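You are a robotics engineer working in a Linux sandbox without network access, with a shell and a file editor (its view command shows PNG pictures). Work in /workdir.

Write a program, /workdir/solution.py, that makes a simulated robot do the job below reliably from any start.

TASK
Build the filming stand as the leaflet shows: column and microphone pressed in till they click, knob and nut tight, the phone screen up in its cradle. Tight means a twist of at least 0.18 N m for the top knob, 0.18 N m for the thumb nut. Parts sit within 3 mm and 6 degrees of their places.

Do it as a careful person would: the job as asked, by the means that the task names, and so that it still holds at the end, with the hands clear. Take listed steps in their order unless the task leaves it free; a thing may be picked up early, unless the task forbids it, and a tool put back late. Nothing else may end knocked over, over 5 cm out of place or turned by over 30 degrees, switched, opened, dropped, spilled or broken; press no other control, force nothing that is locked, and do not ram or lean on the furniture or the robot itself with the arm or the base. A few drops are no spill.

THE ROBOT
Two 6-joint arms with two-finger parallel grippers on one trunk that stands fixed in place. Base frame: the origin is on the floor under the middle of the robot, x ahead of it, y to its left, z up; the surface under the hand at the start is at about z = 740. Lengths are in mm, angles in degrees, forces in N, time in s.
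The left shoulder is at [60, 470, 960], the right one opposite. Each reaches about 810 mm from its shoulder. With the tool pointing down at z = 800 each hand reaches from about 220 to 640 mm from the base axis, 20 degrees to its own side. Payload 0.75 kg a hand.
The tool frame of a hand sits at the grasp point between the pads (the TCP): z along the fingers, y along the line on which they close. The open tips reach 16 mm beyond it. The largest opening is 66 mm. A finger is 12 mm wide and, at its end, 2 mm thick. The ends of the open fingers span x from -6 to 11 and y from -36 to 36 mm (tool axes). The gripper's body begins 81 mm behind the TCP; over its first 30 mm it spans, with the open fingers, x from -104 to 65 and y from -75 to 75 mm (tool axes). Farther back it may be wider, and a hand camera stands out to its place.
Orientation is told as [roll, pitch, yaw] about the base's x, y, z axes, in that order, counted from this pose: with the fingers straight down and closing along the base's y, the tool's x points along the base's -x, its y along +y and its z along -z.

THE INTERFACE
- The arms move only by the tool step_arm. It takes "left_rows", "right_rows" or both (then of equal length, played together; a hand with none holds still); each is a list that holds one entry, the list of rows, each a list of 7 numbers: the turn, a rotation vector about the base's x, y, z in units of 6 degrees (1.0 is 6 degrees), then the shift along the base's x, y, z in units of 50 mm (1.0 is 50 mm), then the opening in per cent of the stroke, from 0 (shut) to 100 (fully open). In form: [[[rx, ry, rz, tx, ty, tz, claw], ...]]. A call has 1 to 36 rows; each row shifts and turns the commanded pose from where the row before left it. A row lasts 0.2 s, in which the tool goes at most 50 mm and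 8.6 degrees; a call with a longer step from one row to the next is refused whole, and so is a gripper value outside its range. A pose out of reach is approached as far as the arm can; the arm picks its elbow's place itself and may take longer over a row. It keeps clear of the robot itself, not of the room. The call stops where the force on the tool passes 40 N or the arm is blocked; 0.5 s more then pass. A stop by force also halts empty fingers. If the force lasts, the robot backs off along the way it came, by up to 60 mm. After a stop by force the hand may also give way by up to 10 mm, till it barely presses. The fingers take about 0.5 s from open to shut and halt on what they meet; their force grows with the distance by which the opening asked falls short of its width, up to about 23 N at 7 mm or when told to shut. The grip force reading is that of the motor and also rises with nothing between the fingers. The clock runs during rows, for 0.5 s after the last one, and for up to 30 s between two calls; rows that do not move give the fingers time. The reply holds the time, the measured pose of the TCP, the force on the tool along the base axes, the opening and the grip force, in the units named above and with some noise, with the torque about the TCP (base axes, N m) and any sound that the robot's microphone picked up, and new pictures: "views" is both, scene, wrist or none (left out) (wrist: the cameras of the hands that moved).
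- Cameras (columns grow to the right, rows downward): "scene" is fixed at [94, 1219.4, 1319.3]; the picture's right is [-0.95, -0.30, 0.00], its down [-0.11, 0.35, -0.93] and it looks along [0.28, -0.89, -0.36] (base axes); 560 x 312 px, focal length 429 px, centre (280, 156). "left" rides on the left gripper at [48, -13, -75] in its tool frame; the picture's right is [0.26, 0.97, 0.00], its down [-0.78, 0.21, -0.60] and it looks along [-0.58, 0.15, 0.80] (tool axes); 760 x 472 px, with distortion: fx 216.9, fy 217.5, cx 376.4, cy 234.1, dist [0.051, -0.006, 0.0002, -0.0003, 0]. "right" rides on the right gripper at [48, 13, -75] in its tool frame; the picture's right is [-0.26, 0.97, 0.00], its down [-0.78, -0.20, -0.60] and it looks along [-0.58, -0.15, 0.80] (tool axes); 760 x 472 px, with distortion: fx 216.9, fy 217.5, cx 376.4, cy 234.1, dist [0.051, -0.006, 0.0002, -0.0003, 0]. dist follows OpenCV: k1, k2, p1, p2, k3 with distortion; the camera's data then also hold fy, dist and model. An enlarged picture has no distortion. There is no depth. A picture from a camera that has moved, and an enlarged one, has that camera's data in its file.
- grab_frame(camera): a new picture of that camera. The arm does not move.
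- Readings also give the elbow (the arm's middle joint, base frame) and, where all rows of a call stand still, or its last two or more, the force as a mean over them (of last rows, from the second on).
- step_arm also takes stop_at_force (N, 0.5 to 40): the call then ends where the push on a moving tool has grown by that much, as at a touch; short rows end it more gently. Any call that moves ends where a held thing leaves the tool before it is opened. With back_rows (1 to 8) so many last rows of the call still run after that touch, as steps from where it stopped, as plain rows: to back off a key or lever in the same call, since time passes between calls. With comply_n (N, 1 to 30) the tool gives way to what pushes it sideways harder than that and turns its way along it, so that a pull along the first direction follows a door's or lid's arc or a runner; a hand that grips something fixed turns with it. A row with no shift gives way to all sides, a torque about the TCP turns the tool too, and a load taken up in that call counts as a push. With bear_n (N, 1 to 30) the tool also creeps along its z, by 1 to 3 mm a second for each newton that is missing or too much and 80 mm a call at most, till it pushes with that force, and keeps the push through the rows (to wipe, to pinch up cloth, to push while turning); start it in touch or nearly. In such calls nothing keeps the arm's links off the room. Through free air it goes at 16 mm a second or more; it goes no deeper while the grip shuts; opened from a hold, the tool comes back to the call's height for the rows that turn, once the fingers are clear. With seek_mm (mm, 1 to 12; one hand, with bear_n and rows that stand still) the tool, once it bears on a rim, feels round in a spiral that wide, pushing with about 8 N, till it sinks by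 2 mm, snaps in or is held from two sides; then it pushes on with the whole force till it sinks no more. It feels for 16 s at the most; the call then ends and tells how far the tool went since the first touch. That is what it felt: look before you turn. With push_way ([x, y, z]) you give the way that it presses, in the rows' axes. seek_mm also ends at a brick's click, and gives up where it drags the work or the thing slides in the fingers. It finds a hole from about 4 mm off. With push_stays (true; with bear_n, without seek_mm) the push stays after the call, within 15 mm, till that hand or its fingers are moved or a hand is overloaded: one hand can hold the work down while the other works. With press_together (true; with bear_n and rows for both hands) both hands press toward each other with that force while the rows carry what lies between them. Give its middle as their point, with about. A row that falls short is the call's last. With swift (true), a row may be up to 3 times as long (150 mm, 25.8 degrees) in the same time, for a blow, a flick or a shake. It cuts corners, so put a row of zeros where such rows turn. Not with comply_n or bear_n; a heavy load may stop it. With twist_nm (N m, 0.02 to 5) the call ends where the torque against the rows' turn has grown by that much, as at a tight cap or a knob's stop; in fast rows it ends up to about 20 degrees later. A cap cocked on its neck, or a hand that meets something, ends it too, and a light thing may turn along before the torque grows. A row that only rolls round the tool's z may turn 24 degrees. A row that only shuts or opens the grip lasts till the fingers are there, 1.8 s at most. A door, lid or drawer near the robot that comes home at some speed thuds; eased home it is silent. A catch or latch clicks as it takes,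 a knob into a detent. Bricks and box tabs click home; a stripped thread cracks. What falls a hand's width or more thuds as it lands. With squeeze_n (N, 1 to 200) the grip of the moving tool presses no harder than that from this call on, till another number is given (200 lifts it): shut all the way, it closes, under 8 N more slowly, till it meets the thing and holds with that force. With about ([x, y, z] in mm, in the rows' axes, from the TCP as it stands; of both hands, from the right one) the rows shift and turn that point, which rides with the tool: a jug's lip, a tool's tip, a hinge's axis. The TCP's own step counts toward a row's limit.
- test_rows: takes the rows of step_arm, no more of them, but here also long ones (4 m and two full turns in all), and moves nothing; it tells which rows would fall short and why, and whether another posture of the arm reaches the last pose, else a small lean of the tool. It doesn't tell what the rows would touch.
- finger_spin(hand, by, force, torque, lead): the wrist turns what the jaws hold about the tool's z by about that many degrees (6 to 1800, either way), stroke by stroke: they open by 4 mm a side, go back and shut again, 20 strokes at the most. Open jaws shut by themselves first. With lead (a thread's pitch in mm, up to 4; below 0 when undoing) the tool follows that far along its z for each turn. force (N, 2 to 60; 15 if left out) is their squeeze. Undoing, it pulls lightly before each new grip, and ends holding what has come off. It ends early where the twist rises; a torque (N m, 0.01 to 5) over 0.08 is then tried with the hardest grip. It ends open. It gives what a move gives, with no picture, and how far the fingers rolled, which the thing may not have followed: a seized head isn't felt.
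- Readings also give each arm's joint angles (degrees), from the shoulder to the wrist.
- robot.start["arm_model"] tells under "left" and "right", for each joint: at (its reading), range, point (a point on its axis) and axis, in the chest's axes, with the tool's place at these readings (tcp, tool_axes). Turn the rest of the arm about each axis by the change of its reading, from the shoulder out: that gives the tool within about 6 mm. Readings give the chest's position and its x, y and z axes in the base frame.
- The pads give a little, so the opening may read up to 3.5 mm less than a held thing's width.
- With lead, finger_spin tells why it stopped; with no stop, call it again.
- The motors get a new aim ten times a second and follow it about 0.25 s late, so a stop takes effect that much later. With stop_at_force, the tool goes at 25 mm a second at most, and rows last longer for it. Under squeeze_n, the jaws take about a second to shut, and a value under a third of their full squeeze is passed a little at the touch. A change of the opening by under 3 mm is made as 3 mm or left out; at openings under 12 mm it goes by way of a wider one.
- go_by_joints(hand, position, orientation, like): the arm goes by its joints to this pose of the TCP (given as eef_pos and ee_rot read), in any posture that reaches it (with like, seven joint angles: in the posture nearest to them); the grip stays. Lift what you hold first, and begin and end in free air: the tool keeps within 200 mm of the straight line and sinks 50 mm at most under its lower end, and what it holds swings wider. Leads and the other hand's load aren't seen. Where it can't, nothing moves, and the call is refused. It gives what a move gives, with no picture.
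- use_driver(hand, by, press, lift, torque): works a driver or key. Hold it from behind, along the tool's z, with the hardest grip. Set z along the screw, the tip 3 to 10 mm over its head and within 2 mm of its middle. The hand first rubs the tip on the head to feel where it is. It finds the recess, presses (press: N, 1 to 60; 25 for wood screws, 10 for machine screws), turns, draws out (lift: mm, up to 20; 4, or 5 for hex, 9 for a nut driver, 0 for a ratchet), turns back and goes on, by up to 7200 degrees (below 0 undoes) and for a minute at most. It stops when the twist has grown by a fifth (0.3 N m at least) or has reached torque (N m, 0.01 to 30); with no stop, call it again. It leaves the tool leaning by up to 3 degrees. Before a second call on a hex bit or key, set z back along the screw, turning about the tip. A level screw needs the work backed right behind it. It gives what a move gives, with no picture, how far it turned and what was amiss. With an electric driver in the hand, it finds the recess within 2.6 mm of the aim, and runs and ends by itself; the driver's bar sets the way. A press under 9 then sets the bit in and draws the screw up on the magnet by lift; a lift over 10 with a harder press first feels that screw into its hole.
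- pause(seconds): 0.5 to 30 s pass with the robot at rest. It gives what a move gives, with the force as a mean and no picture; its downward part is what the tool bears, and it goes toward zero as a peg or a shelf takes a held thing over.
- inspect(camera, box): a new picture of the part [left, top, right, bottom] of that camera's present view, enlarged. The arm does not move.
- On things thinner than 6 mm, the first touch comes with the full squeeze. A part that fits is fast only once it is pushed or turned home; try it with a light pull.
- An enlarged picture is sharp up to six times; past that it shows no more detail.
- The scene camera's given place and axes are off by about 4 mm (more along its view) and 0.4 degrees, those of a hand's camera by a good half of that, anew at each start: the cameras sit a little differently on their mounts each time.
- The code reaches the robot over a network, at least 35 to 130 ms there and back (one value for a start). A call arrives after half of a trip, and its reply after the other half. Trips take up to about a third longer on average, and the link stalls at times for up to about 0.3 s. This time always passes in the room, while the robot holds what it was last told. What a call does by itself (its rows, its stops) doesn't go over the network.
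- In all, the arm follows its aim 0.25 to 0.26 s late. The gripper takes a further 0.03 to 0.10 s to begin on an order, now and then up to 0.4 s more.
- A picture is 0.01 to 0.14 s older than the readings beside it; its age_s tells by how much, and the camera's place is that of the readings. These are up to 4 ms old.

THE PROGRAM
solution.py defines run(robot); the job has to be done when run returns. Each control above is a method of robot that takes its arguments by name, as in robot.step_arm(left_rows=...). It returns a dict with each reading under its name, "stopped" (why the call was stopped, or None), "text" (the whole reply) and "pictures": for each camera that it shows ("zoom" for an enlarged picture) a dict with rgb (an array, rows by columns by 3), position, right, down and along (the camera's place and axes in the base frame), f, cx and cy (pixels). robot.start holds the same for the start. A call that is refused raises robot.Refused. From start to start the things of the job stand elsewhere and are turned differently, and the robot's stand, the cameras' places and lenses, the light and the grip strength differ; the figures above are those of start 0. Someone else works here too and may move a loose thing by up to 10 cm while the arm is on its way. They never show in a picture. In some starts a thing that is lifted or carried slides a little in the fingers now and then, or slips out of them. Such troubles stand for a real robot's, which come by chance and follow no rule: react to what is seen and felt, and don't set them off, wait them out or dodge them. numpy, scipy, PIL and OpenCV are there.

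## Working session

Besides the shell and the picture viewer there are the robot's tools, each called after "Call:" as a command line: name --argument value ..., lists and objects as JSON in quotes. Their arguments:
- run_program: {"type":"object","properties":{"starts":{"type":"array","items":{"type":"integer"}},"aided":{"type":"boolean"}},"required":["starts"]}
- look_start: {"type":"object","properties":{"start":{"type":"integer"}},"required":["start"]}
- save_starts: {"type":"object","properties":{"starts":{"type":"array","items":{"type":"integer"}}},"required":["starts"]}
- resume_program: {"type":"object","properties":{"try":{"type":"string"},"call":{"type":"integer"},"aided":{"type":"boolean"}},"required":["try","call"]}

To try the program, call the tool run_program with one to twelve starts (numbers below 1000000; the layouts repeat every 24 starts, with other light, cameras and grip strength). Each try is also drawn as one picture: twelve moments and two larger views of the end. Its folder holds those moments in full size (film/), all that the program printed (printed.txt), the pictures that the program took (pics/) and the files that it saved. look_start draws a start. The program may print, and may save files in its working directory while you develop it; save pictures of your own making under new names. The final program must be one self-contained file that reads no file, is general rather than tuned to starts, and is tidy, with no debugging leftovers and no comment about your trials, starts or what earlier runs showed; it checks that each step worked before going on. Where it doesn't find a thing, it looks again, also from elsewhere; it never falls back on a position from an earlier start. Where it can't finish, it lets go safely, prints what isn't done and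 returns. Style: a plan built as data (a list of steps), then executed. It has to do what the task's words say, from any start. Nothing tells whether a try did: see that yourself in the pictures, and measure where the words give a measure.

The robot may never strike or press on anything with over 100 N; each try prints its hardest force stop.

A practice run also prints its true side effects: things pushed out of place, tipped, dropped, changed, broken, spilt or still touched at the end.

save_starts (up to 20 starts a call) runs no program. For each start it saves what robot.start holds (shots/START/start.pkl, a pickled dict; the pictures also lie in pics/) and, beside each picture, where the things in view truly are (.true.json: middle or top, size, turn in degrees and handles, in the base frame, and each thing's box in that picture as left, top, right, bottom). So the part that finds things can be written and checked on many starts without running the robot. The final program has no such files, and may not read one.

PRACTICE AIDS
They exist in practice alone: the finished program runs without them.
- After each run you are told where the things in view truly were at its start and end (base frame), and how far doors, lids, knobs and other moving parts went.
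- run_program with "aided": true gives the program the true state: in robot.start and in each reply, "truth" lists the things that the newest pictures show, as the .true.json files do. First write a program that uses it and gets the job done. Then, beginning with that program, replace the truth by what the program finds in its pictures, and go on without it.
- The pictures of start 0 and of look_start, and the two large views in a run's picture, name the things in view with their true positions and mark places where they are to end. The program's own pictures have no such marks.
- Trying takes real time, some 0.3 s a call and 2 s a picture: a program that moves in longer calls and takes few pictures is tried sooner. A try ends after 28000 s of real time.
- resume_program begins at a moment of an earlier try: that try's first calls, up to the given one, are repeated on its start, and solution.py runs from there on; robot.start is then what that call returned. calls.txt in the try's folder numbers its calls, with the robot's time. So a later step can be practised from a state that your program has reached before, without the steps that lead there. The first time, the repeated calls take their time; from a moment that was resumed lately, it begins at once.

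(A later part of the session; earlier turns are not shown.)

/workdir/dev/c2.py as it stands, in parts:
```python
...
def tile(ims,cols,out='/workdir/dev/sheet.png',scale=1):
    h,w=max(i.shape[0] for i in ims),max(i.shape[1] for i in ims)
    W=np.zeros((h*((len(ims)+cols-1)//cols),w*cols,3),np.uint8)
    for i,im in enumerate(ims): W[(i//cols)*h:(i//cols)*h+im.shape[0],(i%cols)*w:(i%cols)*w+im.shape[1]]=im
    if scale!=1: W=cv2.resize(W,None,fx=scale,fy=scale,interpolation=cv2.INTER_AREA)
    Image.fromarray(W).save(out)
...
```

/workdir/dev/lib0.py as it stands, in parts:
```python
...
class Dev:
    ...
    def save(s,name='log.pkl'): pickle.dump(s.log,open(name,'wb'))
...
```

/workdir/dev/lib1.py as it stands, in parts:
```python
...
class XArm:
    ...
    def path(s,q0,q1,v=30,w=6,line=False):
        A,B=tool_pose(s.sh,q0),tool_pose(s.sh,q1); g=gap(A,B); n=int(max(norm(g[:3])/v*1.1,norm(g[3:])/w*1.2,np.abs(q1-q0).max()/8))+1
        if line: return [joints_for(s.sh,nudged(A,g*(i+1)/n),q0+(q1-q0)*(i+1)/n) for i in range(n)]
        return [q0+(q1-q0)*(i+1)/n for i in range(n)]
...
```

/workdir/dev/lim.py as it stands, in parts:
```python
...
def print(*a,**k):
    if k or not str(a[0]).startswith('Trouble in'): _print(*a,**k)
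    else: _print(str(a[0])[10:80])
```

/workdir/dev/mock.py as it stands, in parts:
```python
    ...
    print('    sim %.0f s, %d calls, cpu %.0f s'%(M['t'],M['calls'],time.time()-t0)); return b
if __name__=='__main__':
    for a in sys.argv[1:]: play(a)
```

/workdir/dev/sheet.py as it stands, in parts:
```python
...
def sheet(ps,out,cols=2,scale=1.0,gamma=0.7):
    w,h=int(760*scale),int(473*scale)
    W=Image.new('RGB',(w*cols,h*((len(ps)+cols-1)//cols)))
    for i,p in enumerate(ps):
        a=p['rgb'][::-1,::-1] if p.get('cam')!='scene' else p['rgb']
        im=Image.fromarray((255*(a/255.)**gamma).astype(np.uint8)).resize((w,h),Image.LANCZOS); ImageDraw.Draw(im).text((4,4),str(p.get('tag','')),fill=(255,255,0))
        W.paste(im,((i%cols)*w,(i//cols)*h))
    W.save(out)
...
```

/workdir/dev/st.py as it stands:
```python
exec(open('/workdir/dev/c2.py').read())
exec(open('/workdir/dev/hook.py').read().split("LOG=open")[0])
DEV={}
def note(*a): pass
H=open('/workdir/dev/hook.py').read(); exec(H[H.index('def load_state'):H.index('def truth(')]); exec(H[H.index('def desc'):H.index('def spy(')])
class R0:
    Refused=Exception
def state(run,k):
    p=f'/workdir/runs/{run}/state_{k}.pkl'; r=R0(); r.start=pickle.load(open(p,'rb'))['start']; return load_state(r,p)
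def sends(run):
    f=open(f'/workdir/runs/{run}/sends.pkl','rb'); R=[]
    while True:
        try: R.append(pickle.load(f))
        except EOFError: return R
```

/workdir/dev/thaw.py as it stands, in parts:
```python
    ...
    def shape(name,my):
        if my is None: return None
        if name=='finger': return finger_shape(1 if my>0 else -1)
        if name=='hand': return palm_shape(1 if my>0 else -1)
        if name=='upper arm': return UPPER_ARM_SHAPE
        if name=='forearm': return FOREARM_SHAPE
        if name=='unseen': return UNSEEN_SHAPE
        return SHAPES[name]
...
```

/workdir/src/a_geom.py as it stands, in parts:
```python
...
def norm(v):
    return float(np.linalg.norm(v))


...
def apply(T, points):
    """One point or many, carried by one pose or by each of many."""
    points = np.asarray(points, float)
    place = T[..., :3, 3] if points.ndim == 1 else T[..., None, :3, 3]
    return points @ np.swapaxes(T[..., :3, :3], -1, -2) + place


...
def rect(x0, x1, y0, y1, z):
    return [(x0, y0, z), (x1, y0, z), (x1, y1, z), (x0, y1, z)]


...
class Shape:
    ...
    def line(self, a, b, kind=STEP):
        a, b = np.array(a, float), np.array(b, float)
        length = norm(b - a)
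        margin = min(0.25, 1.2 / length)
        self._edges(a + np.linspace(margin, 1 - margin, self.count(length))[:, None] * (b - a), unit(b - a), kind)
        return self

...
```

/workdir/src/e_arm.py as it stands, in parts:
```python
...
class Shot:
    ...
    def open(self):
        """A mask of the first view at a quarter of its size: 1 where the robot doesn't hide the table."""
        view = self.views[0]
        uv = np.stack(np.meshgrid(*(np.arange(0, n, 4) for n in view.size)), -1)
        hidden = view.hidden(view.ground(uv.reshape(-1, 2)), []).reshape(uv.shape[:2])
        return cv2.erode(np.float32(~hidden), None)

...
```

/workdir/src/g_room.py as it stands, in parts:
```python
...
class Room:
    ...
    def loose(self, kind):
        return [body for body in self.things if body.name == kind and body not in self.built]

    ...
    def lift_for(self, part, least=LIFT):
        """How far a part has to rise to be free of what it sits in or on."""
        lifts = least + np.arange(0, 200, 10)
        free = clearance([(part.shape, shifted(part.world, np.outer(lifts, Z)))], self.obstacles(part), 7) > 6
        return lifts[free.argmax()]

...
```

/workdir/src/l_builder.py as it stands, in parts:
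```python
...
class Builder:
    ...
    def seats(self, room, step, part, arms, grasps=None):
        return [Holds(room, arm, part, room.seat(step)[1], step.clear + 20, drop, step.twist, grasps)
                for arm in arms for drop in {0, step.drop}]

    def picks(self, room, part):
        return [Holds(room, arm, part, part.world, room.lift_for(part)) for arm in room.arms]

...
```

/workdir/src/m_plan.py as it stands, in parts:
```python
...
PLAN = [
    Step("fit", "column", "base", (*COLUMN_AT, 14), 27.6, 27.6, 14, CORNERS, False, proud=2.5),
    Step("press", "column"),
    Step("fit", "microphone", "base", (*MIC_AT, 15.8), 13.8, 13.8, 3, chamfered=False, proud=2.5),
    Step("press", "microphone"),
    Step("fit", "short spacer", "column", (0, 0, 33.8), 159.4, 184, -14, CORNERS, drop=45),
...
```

```bash
cd /workdir; for s in 11 12 18 22; do echo "== $s"; grep -E "ASIDE|stock_up|choose|TROUBLE" runs/032_start$s/log.txt | awk '!(/stock_up/ && n++>0)' | tr -s ' ' | sed 's/\[ /[/g' | cut -c1-520 | head -12; done
```

```text
== 11
 34 56 seek stock_up 0 leafl[193 110 0] base[-15 0 0] yoke[112 262 0] boom[-12 270 0] cradl[-131 298 0] phone[-90 -200 12] colum[100 -165 0] colum[-81 -469 10] lamp[143 -264 0] lamp[105 -384 1] long [141 82 0] short[112 16 0] micro[-90 -365 0] micro[-164 -269 5] weigh[10 -168 0] weigh[7 -294 0] knob[-14 -387 0] washe[-48 -232 0] nut[-129 -329 0]
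 34 56 ASIDE short spacer 4.00 inf [-120. 120. 0.]
 36 86 TROUBLE the short spacer is not where it was
 71 143 ASIDE short spacer 41.38 inf [-120. 120. 0.]
 88 192 choose ===== column [-81. -469. 9.] r1u az156 c15 | r90u az-0 c3 [0. 0. 78.] True
 172 328 choose ===== microphone [-164. -269. 5.] r18^ az136 c30 | r65u az-10 c2 [0. 0. 32.] True
 218 399 choose ===== short spacer [-121. 121. 1.] r60u az90 c4 | r60u az90 c4 [0. 0. 30.] True
 262 467 choose ===== yoke [112. 262. 1.] l55u az-90 c14 | l55u az-90 c8 [0. 40. 9.] True
 309 552 TROUBLE no hand can bring the long spacer to its place
 345 620 TROUBLE no hand can bring the long spacer to its place
 379 700 TROUBLE no hand can bring the long spacer to its place
 413 781 TROUBLE no hand can bring the long spacer to its place
== 12
 34 57 seek stock_up 0 leafl[253 -40 0] base[-15 0 0] yoke[157 311 0] boom[-12 270 0] cradl[-82 386 0] phone[-90 -200 11] colum[100 -165 0] colum[102 -210 16] lamp[49 -224 0] lamp[138 -384 0] long [110 189 0] short[112 10 0] micro[-90 -365 0] micro[191 -256 -1] weigh[10 -155 0] weigh[-141 -328 0] knob[41 -375 0] washe[10 -300 0] nut[-51 -387 0]
 34 57 choose ===== column [102. -210. 16.] r12^ az86 c0 | r80u az90 c0 [0. 0. 95.] True
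 81 157 TROUBLE no hand can bring the microphone to its place
 116 219 TROUBLE no hand can bring the microphone to its place
 151 300 TROUBLE no hand can bring the microphone to its place
 186 382 TROUBLE no hand can bring the microphone to its place
 221 464 TROUBLE no hand can bring the microphone to its place
 255 545 TROUBLE no hand can bring the microphone to its place
 255 545 TROUBLE 'fit microphone' failed again and again
== 18
 34 55 seek stock_up 1 leafl[207 -60 0] base[-15 0 0] yoke[112 262 0] boom[-12 270 0] cradl[-121 308 0] phone[-91 -201 12] colum[100 -165 0] lamp[140 -271 0] lamp[14 -362 0] long [-80 123 0] short[-74 216 0] micro[-90 -365 1] micro[-8 -373 5] weigh[78 -270 0] weigh[108 -354 0] knob[-121 -391 0] washe[-1 -272 0] nut[-17 -156 0]
 66 130 choose ===== column [57. -211. 11.] r10u az1 c0 | r70^ az-0 c4 [0. -0. 95.] True
 114 228 choose ===== microphone [-8. -373. 6.] r19u az-40 c23 | r65^ az80 c0 [-0. 0. 56.] True
 164 309 choose ===== short spacer [-74. 216. -0.] l20u az-98 c1 | l20u az-150 c1 [0. 0. 30.] False
 181 335 choose ===== short spacer [-119. 198. 1.] r50^ az30 c10 | r50^ az1 c4 [0. 0. 30.] True
 221 406 TROUBLE no hand can bring the yoke to its place
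 257 475 TROUBLE no hand can bring the yoke to its place
 291 552 TROUBLE no hand can bring the yoke to its place
 325 630 TROUBLE no hand can bring the yoke to its place
 359 708 TROUBLE no hand can bring the yoke to its place
 393 784 TROUBLE no hand can bring the yoke to its place
 393 784 TROUBLE 'fit yoke' failed again and again
== 22
 34 55 seek stock_up 0 leafl[221 -70 0] base[-15 0 0] yoke[112 262 0] boom[-12 270 0] cradl[-100 315 0] phone[-90 -200 12] colum[100 -165 0] colum[155 -39 16] lamp[111 -380 0] lamp[101 -231 0] long [-136 151 0] short[-170 45 -7] micro[-90 -365 1] micro[20 -281 5] weigh[-16 -179 0] weigh[-20 -247 0] knob[38 -385 0] washe[-20 -376 0] nut[-114 -313 0]
 34 55 TROUBLE no hand can bring the column to its place
 68 136 TROUBLE no hand can bring the column to its place
 102 218 TROUBLE no hand can bring the column to its place
 136 300 TROUBLE no hand can bring the column to its place
 170 382 TROUBLE no hand can bring the column to its place
 204 464 TROUBLE no hand can bring the column to its place
 204 464 TROUBLE 'fit column' failed again and again
```

```bash
cd /workdir && cat > dev/top.py <<'E'
# top.py RUN:K ... : plan views of the states
import sys,os; sys.path.insert(0,'dev')
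from st import *
def plan_view(b,title,S=0.8):
    im=np.full((int(560*S),int(1240*S),3),235,np.uint8)
    px=lambda p:np.stack([(620-p[...,1])*S,(330-p[...,0])*S],-1).round().astype(np.int32)
    cv2.fillPoly(im,[px(np.array(rect(-150,150,-400,400,0)))],(170,200,240)); cv2.line(im,tuple(px(np.array([-190,-700]))),tuple(px(np.array([-190,700]))),(0,0,0))
    for x in b.room.things:
        for c in x.shape.corners:
            h=cv2.convexHull(px(apply(x.world,c))); cv2.polylines(im,[h],True,(160,0,0) if x in b.room.built else (0,0,0),1)
        cv2.putText(im,x.name[:6],tuple(px(apply(x.world,x.shape.middle))),0,.4,(0,90,0),1,cv2.LINE_AA)
    for a in b.room.arms: cv2.putText(im,'%s %s'%(a.side,a.root[:3,3].round()),(10+600*(a.side=='right'),im.shape[0]-6),0,.45,(0,0,200),1,cv2.LINE_AA)
    cv2.putText(im,title,(10,20),0,.6,(0,0,0),1,cv2.LINE_AA); return im
if __name__=='__main__':
    tile([plan_view(state(a.split(':')[0],int(a.split(':')[1])),a) for a in sys.argv[1:]],2 if len(sys.argv)>3 else 1)
E
python3 dev/top.py 032_start11:6 032_start12:2 032_start18:5 032_start22:0
```

```text
(no output)
```

View /workdir/dev/sheet.png

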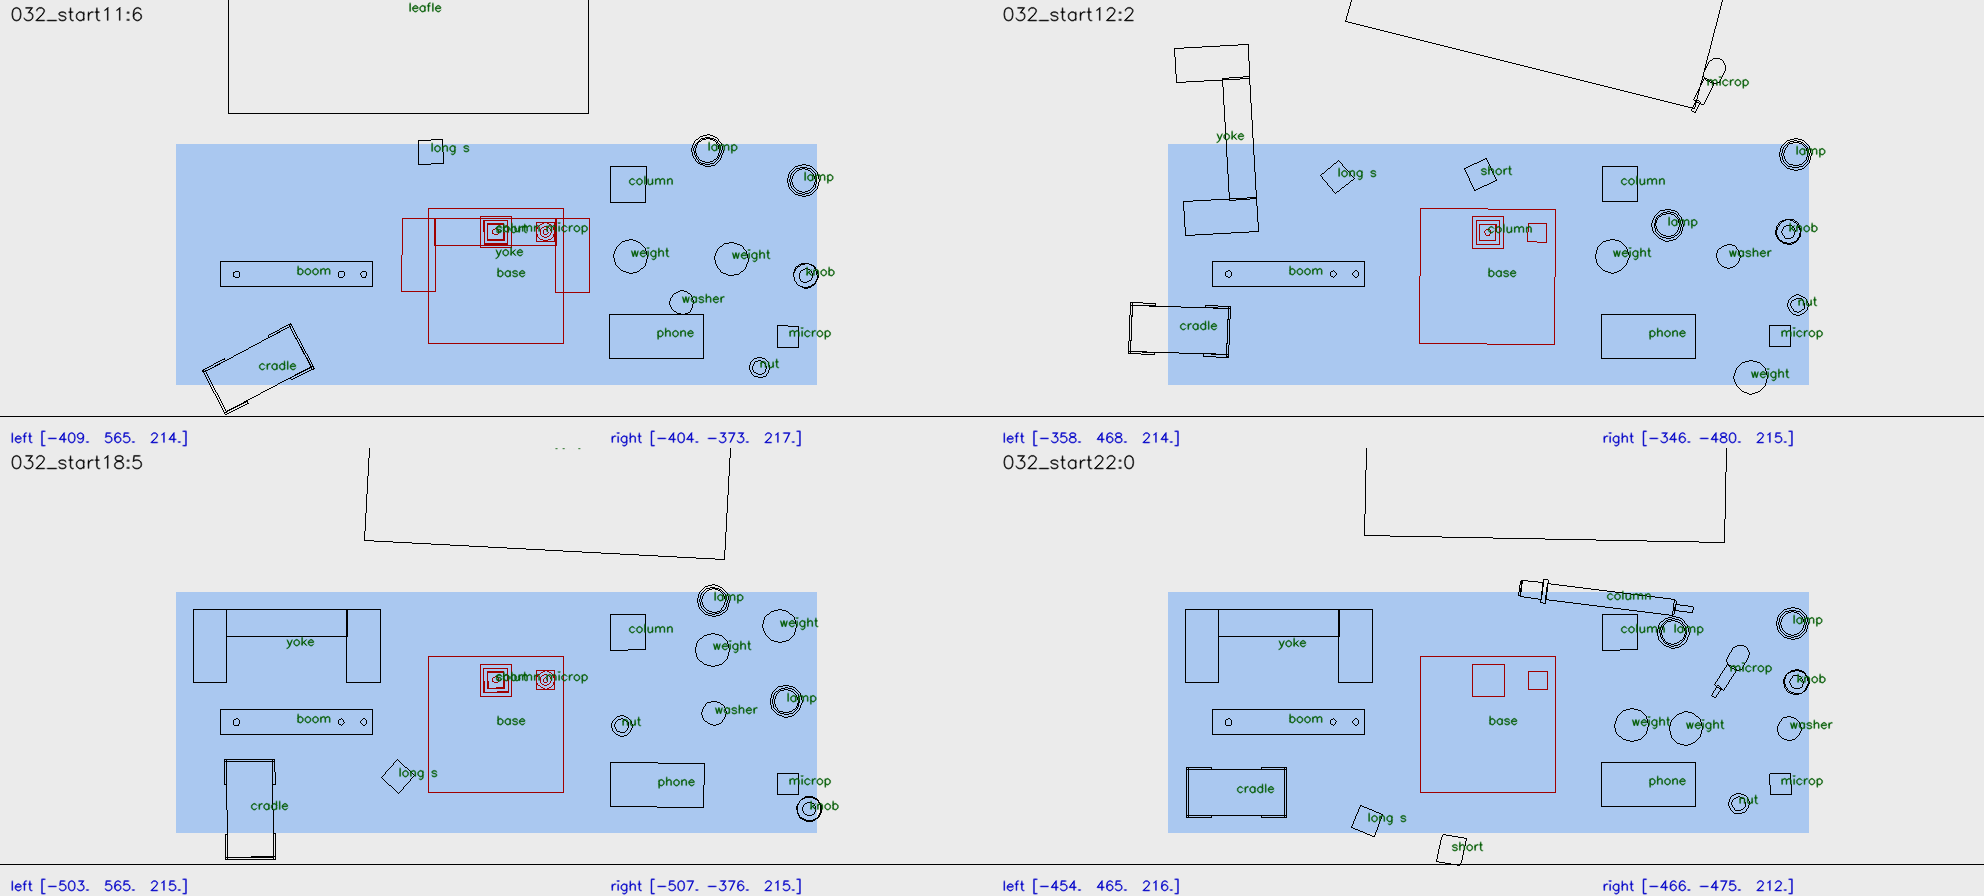

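```bash
cd /workdir && ls runs/032_start12/pics | head -30 | tr '\n' ' '; python3 - <<'E'
from PIL import Image
import glob,numpy as np
ims=[]
for s,idx in ((12,(3,5,7)),(22,(3,5,7))):
    fs=sorted(glob.glob(f'runs/032_start{s}/pics/*right*.png'))
    fs=[f for f in fs]
    print([f.split('/')[-1] for f in fs[:8]])
    for f in fs[1:5]: ims.append(np.array(Image.open(f).convert('RGB'))[::-1,::-1])
W=np.vstack([np.hstack(ims[i:i+2]) for i in (0,2,4,6)][:4]); Image.fromarray(W[:944]).save('dev/sheet.png')
E
```

```text
000_left.json 000_left.png 000_right.json 000_right.png 000_scene.json 000_scene.png 003_right.json 003_right.png 004_zoom.json 004_zoom.png 007_right.json 007_right.png 008_zoom.json 008_zoom.png 010_right.json 010_right.png 011_zoom.json 011_zoom.png 014_right.json 014_right.png 015_zoom.json 015_zoom.png 017_right.json 017_right.png 018_zoom.json 018_zoom.png 024_left.json 024_left.png 025_zoom.json 025_zoom.png ['000_right.png', '003_right.png', '007_right.png', '010_right.png', '014_right.png', '017_right.png', '082_right.png', '104_right.png']
['000_right.png', '003_right.png', '007_right.png', '010_right.png', '014_right.png', '017_right.png', '046_right.png', '050_right.png']
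```

View /workdir/dev/sheet.png

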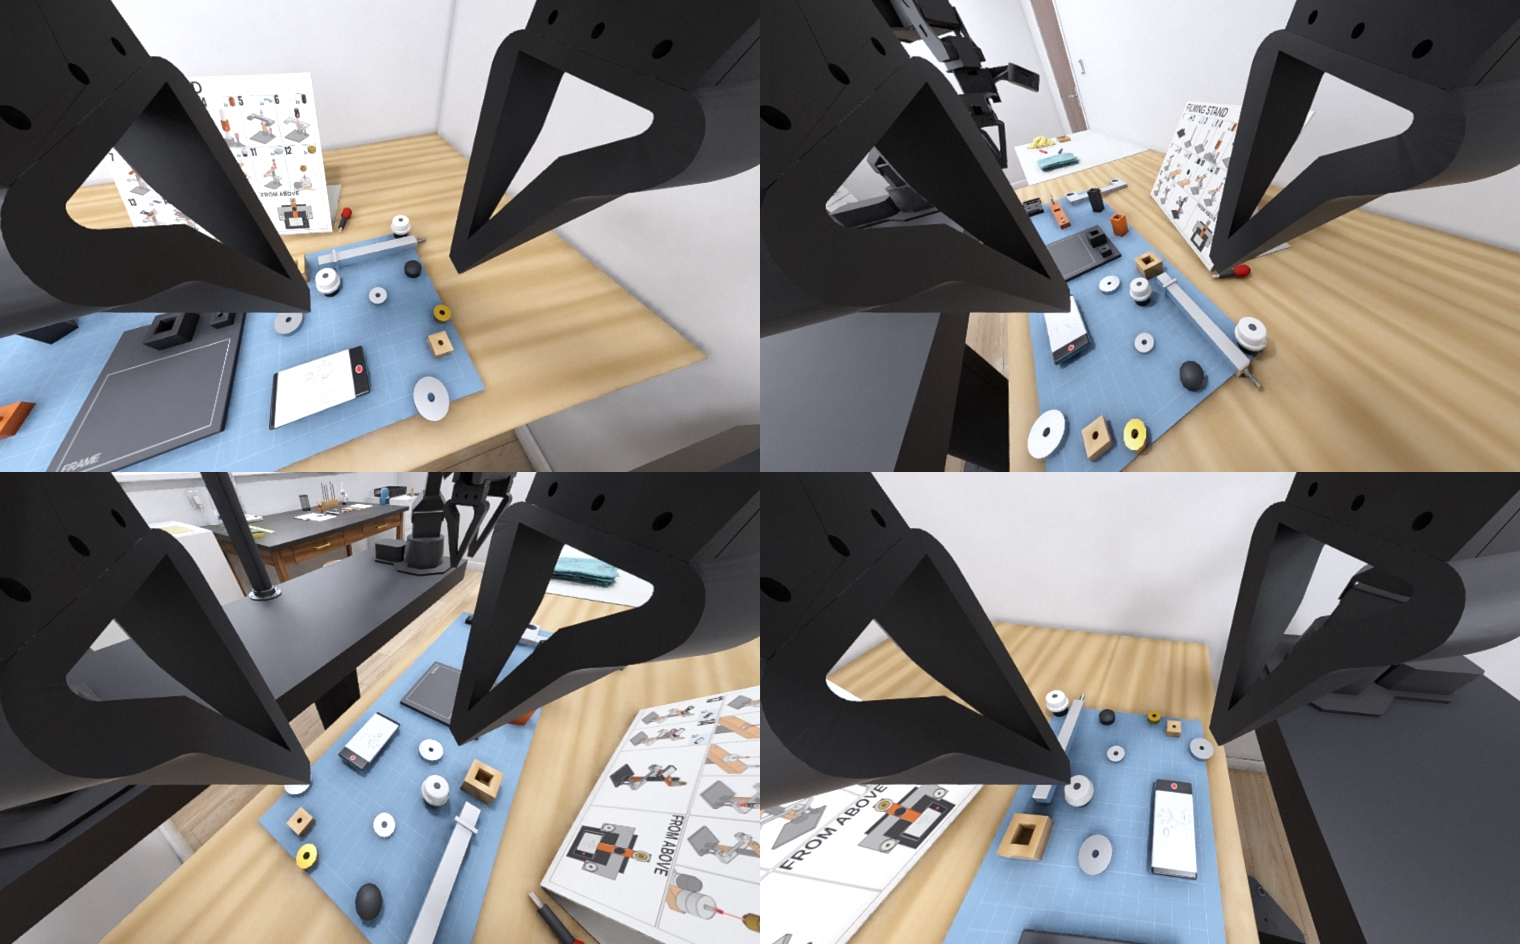

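```bash
cd /workdir && cat > dev/x22.py <<'E'
import sys,os; sys.path.insert(0,'dev')
from st import *
np.set_printoptions(precision=1,suppress=True,linewidth=200)
for a,kind in (('032_start11:0','long spacer'),('032_start11:6','long spacer'),('032_start12:2','microphone'),('032_start18:5','yoke'),('032_start22:0','column')):
    run,k=a.split(':'); b=state(run,int(k)); room=b.room; part=room.loose(kind)[0]; step=[s for s in PLAN if s.part==kind][0]
    print('==',a,kind,part.place,'lift',room.lift_for(part))
    def report(tag):
        P=b.picks(room,part); print('  ',tag,[(p.arm.side[0],int(np.isfinite(p.bounds).any(1).sum()),int(np.isfinite(p.costs).sum()),np.sort(p.costs)[:2]) for p in P])
    report('all')
    for x in list(room.things):
        if x is not part and (norm(x.place-part.place)<200 or x.name=='leaflet'):
            i=room.things.index(x); room.things.pop(i); report('without '+x.name); room.things.insert(i,x)
    if k!='0' or kind=='column':
        S=b.seats(room,step,part,room.arms); print('   seats',[(p.arm.side[0],int(np.isfinite(p.costs).sum()),np.sort(p.costs)[:2]) for p in S])
E
OMP_NUM_THREADS=1 python3 dev/x22.py
```

```text
== 032_start11:0 long spacer [141.5  81.7  -0.2] lift 40.0
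   all [('r', 0, 0, array([inf, inf])), ('l', 0, 0, array([inf, inf]))]
   without leaflet [('r', 0, 0, array([inf, inf])), ('l', 0, 0, array([inf, inf]))]
   without base [('r', 0, 0, array([inf, inf])), ('l', 0, 0, array([inf, inf]))]
   without yoke [('r', 0, 0, array([inf, inf])), ('l', 0, 0, array([inf, inf]))]
   without short spacer [('r', 0, 0, array([inf, inf])), ('l', 0, 0, array([inf, inf]))]
== 032_start11:6 long spacer [140.9  81.8   0.4] lift 40.0
   all [('r', 0, 0, array([inf, inf])), ('l', 0, 0, array([inf, inf]))]
   without leaflet [('r', 0, 0, array([inf, inf])), ('l', 0, 0, array([inf, inf]))]
   without base [('r', 0, 0, array([inf, inf])), ('l', 0, 0, array([inf, inf]))]
   without yoke [('r', 0, 0, array([inf, inf])), ('l', 0, 0, array([inf, inf]))]
   without column [('r', 0, 0, array([inf, inf])), ('l', 0, 0, array([inf, inf]))]
   without short spacer [('r', 0, 0, array([inf, inf])), ('l', 0, 0, array([inf, inf]))]
   without microphone [('r', 0, 0, array([inf, inf])), ('l', 0, 0, array([inf, inf]))]
   seats [('r', 67, array([0.2, 2.6])), ('r', 82, array([20., 20.])), ('l', 5, array([ 9.2, 36.9])), ('l', 15, array([21.4, 23.8]))]
== 032_start12:2 microphone [ 191.5 -255.8   -0.6] lift 130.0
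   all [('r', 58, 0, array([inf, inf])), ('l', 0, 0, array([inf, inf]))]
   without leaflet [('r', 58, 40, array([0.1, 0.1])), ('l', 0, 0, array([inf, inf]))]
   without column rest [('r', 58, 0, array([inf, inf])), ('l', 0, 0, array([inf, inf]))]
   without lamp [('r', 58, 0, array([inf, inf])), ('l', 0, 0, array([inf, inf]))]
   without lamp [('r', 58, 0, array([inf, inf])), ('l', 0, 0, array([inf, inf]))]
   without knob [('r', 58, 0, array([inf, inf])), ('l', 0, 0, array([inf, inf]))]
   without washer [('r', 58, 0, array([inf, inf])), ('l', 0, 0, array([inf, inf]))]
   seats [('r', 37, array([0., 0.])), ('l', 21, array([0., 0.]))]
== 032_start18:5 yoke [112.2 262.   -0.1] lift 40.0
   all [('r', 0, 0, array([inf, inf])), ('l', 9, 5, array([ 98.1, 100.1]))]
   without leaflet [('r', 0, 0, array([inf, inf])), ('l', 9, 5, array([ 98.1, 100.1]))]
   without boom [('r', 0, 0, array([inf, inf])), ('l', 9, 8, array([96.3, 98.1]))]
   seats [('r', 20, array([90., 90.])), ('l', 4, array([98.1, 98.9]))]
== 032_start22:0 column [155.2 -39.4  16.2] lift 60.0
   all [('r', 0, 0, array([inf, inf])), ('l', 0, 0, array([inf, inf]))]
   without leaflet [('r', 0, 0, array([inf, inf])), ('l', 0, 0, array([inf, inf]))]
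   without base [('r', 0, 0, array([inf, inf])), ('l', 0, 0, array([inf, inf]))]
   without column rest [('r', 0, 0, array([inf, inf])), ('l', 0, 0, array([inf, inf]))]
   without lamp [('r', 0, 0, array([inf, inf])), ('l', 0, 0, array([inf, inf]))]
   seats [('r', 48, array([9.7, 9.7])), ('l', 60, array([4. , 4.1]))]
```

```bash
cd /workdir && ls && wc -l src/*.py && cat src/i_grasp.py
```

```text
__pycache__
build.sh
dev
dv.sh
lg.sh
old
pics
runs
shots
solution.py
src
start0
   301 src/a_geom.py
   171 src/b_parts.py
   205 src/c_vision.py
    65 src/d_kin.py
   318 src/e_arm.py
    78 src/f_mat.py
   192 src/g_room.py
   188 src/h_search.py
   251 src/i_grasp.py
   163 src/j_scout.py
   136 src/k_fitting.py
   431 src/l_builder.py
    63 src/m_plan.py
  2562 total
# ---------------------------------------------------------------------------
# Choosing how to hold a part
# ---------------------------------------------------------------------------
# Where a part may be pinched: the point, the line of closing, the part's width there, and a cost
BITES = {
    "column": [((0, 0, z), X, 20.1, abs(z - 95) / 3) for z in (45, 60, 78, 95, 112, 128, 142)],
    "microphone": [((0, 0, 56), X, 22.6, 0), ((0, 0, 32), X, 13.7, 6)],
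    "short spacer": [((0, 0, z), X, 29.6, abs(z - 30) / 3) for z in (18, 30, 43)],
    "long spacer": [((0, 0, z), X, 29.6, abs(z - 38) / 4) for z in (22, 38, 52, 64)],
    "yoke": [((0, y, 9), X, 34, abs(y) / 2.5) for y in (0, -20, 20, -40, 40, -58, 58)]
    + [((-25, y, 9), Y, 41.8, 90) for y in (-96, 96)],
    "boom": [((x, 0, 9), Y, 31.6, abs(x + 5) / 2.5) for x in (-60, -40, -20, 0, 20)],
    "washer": [((0, 0, z), X, 30, 5 * (z - 6.5)) for z in (6.5, 7.5, 8.5)],
    "weight": [((0, 0, z), X, 42, 4 * (z - 7)) for z in (7, 9, 11)],
    "knob": [((0, 0, z), X, 31.4, 3 * (z - 11)) for z in (11, 14)],
    "nut": [((0, 0, z), X, 25.5, 3 * (z - 10)) for z in (10, 13)],
    "lamp": [((0, 0, 38.5), X, 34, 0), ((0, 0, 12), X, 29.5, 60)],
    "cradle": [((0, y, z), X, 57.4, abs(y) / 2 + 4 * (z - 6)) for y in (0, -14, 14) for z in (6, 8)],
    "phone": [((0, y, z), X, 55.2, abs(y) / 2 + 4 * (z - 6.5)) for y in (0, -14, 14) for z in (6.5, 8.5)],
}
# Where a built part may be pressed down (at a width of 0: with the tips of the shut fingers), and the tool's leans
LEANS = np.union1d(np.arange(-175, 180, 10), [0])
PRESSES = {
    "column": ([((0, 0, 46), X, 20.1, 0)] + [((0, 0, 204), axis, 7.7, 40) for axis in circle(1, 0, n=24)[:6]],
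               LEANS[LEANS >= 0]),
    "microphone": ([((0, 6, 85), X, 0, 0)], np.arange(60, 81, 5)),
    "base": ([((x, y, 22), axis, 0, np.hypot(x + 15, y) / 6) for x in (-58, -22) for y in (-55, -20, 20, 55)
              for axis in circle(1, 0, n=18)], np.arange(15, 76, 15)),
}
# Where on a built part another may be set down for a while, and how large that may be
LEDGES = {
    "base": ([(x, y, 11.7) for x in (-58, -30, 0) for y in (-55, -25, 0, 25, 55)], 130),
    "yoke": ([(0, y, 15.6) for y in (-96, -55, 55, 96)], 25),
    "boom": ([(x, 0, 15.6) for x in (-48,)], 25),
}
HAND_HULL = np.vstack([palm_shape(1).hull, palm_shape(-1).hull, finger_shape(1).hull, finger_shape(-1).hull])


def lowest_of_hand(tools):
    return (tools[..., 2, :3] @ HAND_HULL.T).min(-1) + tools[..., 2, 3]


class Grasps:
    """Grasps of a kind of part: the tool's poses in the part's frame, in all its symmetries, the widths and costs."""

    def __init__(self, kind, poses, widths, costs):
        self.turned = spin(2, np.arange(0, 360, KINDS[kind][1] or 10)) @ poses[:, None]
        self.widths, self.costs = np.array(widths), np.array(costs)


@cache
def grasps_of(kind, pressing=False):
    leans = {0: np.arange(0, 180, 5), 90: np.arange(0, 180, 10)}.get(KINDS[kind][1], LEANS)
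    bites, leans = PRESSES[kind] if pressing else (BITES[kind], leans)
    tools = (spin(1, -leans)[:, None] @ DOWN @ spin(2, [0, 180])).reshape(-1, 4, 4) @ pose(-PINCH)
    poses = np.vstack([pose(point) @ spin(2, np.degrees(np.arctan2(*axis[:2]))) @ tools for point, axis, _, _ in bites])
    widths, costs = (np.repeat([bite[i] for bite in bites], len(tools)) for i in (2, 3))
    part = [Body(kind, SHAPES[kind], pose(z * Z)) for z in (-2, 2)]
    fingers = [(finger_shape(s), poses @ shifted(np.eye(4), np.outer(widths / 2 * s, Y))) for s in (-1, 1)]
    free = (clearance([(palm_shape(s), poses) for s in (-1, 1)], part, 3) > 0) & (clearance(fingers, part, 1) > -0.8)
    return Grasps(kind, poses[free], widths[free], costs[free])


@dataclass(eq=False)
class Hold:
    """One way of holding a part at one place: the tool's pose in the part's frame, and how it comes and goes."""
    arm: Arm
    part: Body
    grasp: np.ndarray
    width: float
    opening: float
    way: np.ndarray
    postures: np.ndarray
    drop: float
    cost: float


class Holds:
    """The ways in which an arm can hold a part at a pose, carry it so high from there, and let go of it.

    drop: how far over the pose the part is let go; twist: how far the hand must be able to turn it there;
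    keep_off: more bodies to keep clear of; margin: more room for all that reaches as high as the part."""

    def __init__(self, room, arm, part, P, height, drop=0.0, twist=0.0, grasps=None, keep_off=(), margin=0.0):
        self.arm, self.grasps, self.drop, self.known = arm, grasps or grasps_of(part.name), drop, {}
        self.part, self.obstacles = Body(part.name, part.shape, P), room.obstacles(part) + list(keep_off)
        self.firm = [b for b in self.obstacles if b is room.table or b in room.built or b.name.endswith("rest")]
        self.margin, level = margin, P[2, 3] + 5 if margin else np.inf
        self.firm = [body for body in self.firm if apply(body.world, body.shape.hull)[:, 2].max() < level]
        self.tools = shifted(P, drop * Z) @ self.grasps.turned
        moves = [pose(Z * rise) for rise in np.linspace(0, height - drop, int((height - drop) / 30) + 2)]
        self.turns = int(np.ceil(twist / 9))
        moves = list(P @ spin(2, np.linspace(-twist, 0, self.turns, endpoint=False)) @ inv(P)) + moves
        self.q = arm.joints(np.array(moves)[:, None, None] @ self.tools)
        smooth = np.abs(np.diff(self.q, axis=0)).max((0, 3)) < 45
        above = lowest_of_hand(self.tools) > ground_at(P[:3, 3]) - 7
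        self.bounds = np.where(smooth & above, strain(self.q).max(0) + 20 * (drop > 0), np.inf)
        for failed in room.shunned:
            alike = self.tools[..., :3, 2] @ (failed.part.T @ failed.grasp)[:3, 2] > 0.93
            self.bounds += 40 * alike * (failed.arm is arm)

    def danger(self, q, opening):
        """The cost of what the arm comes near in these postures. Fingers may all but touch what is firm."""
        palm, *fingers, forearm = self.arm.movers(q, opening)
        loose = [body for body in self.obstacles if body not in self.firm]
        room = np.minimum(clearance([palm, forearm], self.obstacles, 18), clearance(fingers, loose, 18)) - self.margin
        return crowding(room, 1, 12, 60) + crowding(clearance(fingers, self.firm, 4), 0.6, 4, 15 + 6 * self.margin)

    def best(self, g):
        """The best hold with this grasp, or None."""
        if g not in self.known:
            holds, costs = {}, self.bounds[g].copy()
            able = np.isfinite(costs)
            if able.any():
                costs[able] += self.danger(self.q[0, g, able], self.grasps.widths[g])

            def surcharge(s):
                holds[s] = self.hold(g, s)
                return holds[s].cost - costs[s] if holds[s] else np.inf

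            self.known[g] = holds.get(cheapest(costs, surcharge, 12))
        return self.known[g]

    def hold(self, g, s):
        arm, tool, width, q = self.arm, self.tools[g, s], self.grasps.widths[g], self.q[:, g, s]
        cost = self.bounds[g, s] + self.danger(q, width).max()
        back, up = -tool[:3, 2], Z - tool[:3, 1] * tool[2, 1]
        ways = ((unit(up + back), 0), (unit(up), 1), (back, 2)) if np.isfinite(cost) else ()
        options = [(way, min(width + spare, Arm.STROKE), price + extra)
                   for way, price in ways for spare, extra in ((20, 0), (10, 10))]
        paths = [arm.joints(shifted(tool, np.outer((0, 7, 15, 28, BACK_OFF), way))) for way, _, _ in options]
        bounds, dangers = [option[2] + strain(path).max() / 2 for option, path in zip(options, paths)], {}

        def surcharge(i):
            path, opening = np.vstack([q[:self.turns], paths[i]]), options[i][1]
            room = clearance(arm.movers(path, opening), [self.part], 12)
            dangers[i] = np.inf if room.min() < 1 else self.danger(path, opening).max() + 2 * (12 - room[-1])
            return dangers[i]

        i = cheapest(bounds, surcharge, 12)
        if i is None:
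            return None
        return Hold(arm, self.part, self.grasps.turned[g, s], width, options[i][1], options[i][0],
                    np.vstack([q, paths[i]]), self.drop, cost + bounds[i] + dangers[i])

    @cached_property
    def costs(self):
        """For each grasp, the cost of its best hold."""
        holds = [self.best(g) for g in range(len(self.bounds))]
        return self.grasps.costs + [hold.cost if hold else np.inf for hold in holds]


class Held:
    """The one way in which an arm holds what it has in its hand."""

    def __init__(self, arm):
        self.arm, self.bounds, self.costs = arm, np.zeros((1, 1)), np.zeros(1)
        self.grasps = Grasps(arm.held.name, inv(arm.held.T)[None], [arm.width + 0.8], [0])

    @property
    def is_firm(self):
        """Whether enough of both pads lies on the part."""
        part, pad = self.arm.held, np.array([(x, 0, z) for x in (0, 2.4, 4.8, 7.2) for z in range(-5, 16, 2)])
        pads = [apply(inv(part.T), pad + side * (self.arm.width / 2 - 2) * Y) for side in (-1, 1)]
        return all((part.shape.distance(points, 1) < 0).sum() > 4 for points in pads)

    def best(self, _):
        return Hold(self.arm, self.arm.held, inv(self.arm.held.T), self.arm.width, 0, Z, self.arm.q[None], 0, 0)


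def best_carry(*places):
    """The cost of the cheapest grasp that holds at all of these places, and its holds."""
    grasps = places[0].grasps
    bounds = grasps.costs + sum(place.bounds.min(1) for place in places)

    def total(g):
        if any(place.best(g) is None for place in places):
            return np.inf
        return grasps.costs[g] + sum(place.best(g).cost for place in places)

    g = cheapest(bounds, lambda g: total(g) - bounds[g], 25)
    return (np.inf, None) if g is None else (total(g), [place.best(g) for place in places])


def spots_for(room, part, tilts):
    """Poses in which the part could be set down so tilted for a while, and for each whether it lies on a ledge."""
    shape, period, rest = part.shape, KINDS[part.name][1], resting(part.name, tilts)
    yaws = np.arange(0, 360, 20) if any(tilts) else np.arange(0, period or 1, 15)
    grid = np.stack(np.meshgrid(np.arange(-150, 121, 30), np.arange(-600, 601, 40), [0]), -1).reshape(-1, 3)
    beyond = (np.abs(grid[:, :2]) - MAT_HALF).max(1)
    places = list(grid[beyond < -max(14, shape.radius / 3)])
    places += list(grid[(beyond > shape.radius + 5) & (grid[:, 0] > TABLE_FRONT + shape.radius)] + Z * TABLE_LEVEL)
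    on_ground = len(places)
    for body in room.built:
        points, most = LEDGES.get(body.name, ([], 0))
        places += [apply(body.world, point) for point in points if shape.radius < most]
    spots = shifted(spin(2, yaws) @ rest, np.array(places)[:, None])
    ledge = np.repeat(np.arange(len(places)) >= on_ground, len(yaws))
    spots = spots.reshape(-1, 4, 4)
    free = clearance([(shape, shifted(spots, 14 * Z))], room.obstacles(part), 13) > 12
    return spots[free], ledge[free]


def best_detour(part, picks, seats, now, then, any_way_up=False):
    """The cost of the cheapest way to a seat with a new grip at a spot between, and the holds of its first leg.

    now and then: the room as it is, and as it will be for the second leg."""
    usual, *others = KINDS[part.name][2]
    others.sort(key=lambda tilts: abs(tilt_of(resting(part.name, tilts)) - tilt_of(part.world)))
    for tilts in [usual, *others] if any_way_up else [usual]:
        cost, holds = detour(part, tilts, picks, seats, now, then)
        if holds:
            break
    return cost, holds


def detour(part, tilts, picks, seats, now, then):
    """The best detour on which the part is set down so tilted."""
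    (spots, ledge), rest = spots_for(then, part, tilts), resting(part.name, tilts)
    free = clearance([(part.shape, shifted(spots, 14 * Z))], now.obstacles(part), 13) > 12
    spots, ledge = spots[free & (~ledge | (now is then))], ledge[free & (~ledge | (now is then))]

    def bounds(holds):
        result = np.full(len(spots), np.inf)
        for g in np.flatnonzero(np.isfinite(holds.costs)):
            turned = holds.grasps.turned[g, ::1 + holds.grasps.turned.shape[1] // 13]
            for chosen, tools in ((ledge, turned), (~ledge, turned[lowest_of_hand(rest @ turned) > 0])):
                if chosen.any() and len(tools):
                    costs = holds.costs[g] + strain(holds.arm.joints(spots[chosen, None] @ tools)).min(1)
                    result[chosen] = np.minimum(result[chosen], costs)
        return result

    first, second = (np.array([bounds(holds) for holds in ends] or [0 * ledge]) for ends in (picks, seats))
    neighbours = [body for body in {*now.obstacles(part), *then.obstacles(part)} if body.name not in ("table", "base")]
    room = clearance([(part.shape, spots)], neighbours, 70)
    extra = np.where(ledge, 30, 0.4 * (70 - room)) + np.linalg.norm(spots[:, :3, 3] - part.place, axis=1) / 40
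    costs, legs = first.min(0) + second.min(0) + extra, {}

    def surcharge(i):
        total = extra[i]
        for ends, bound, room in ((seats, second, then), (picks, first, now))[not seats:]:
            end = ends[bound[:, i].argmin()]
            cost, legs[i] = best_carry(end, Holds(room, end.arm, part, spots[i], LIFT, grasps=end.grasps))
            total += cost
            if legs[i] is None:
                break
        legs[i] = total, legs[i]
        return total - costs[i]

    i = cheapest(costs, surcharge, 70, 150)
    return (np.inf, None) if i is None else legs[i]
```

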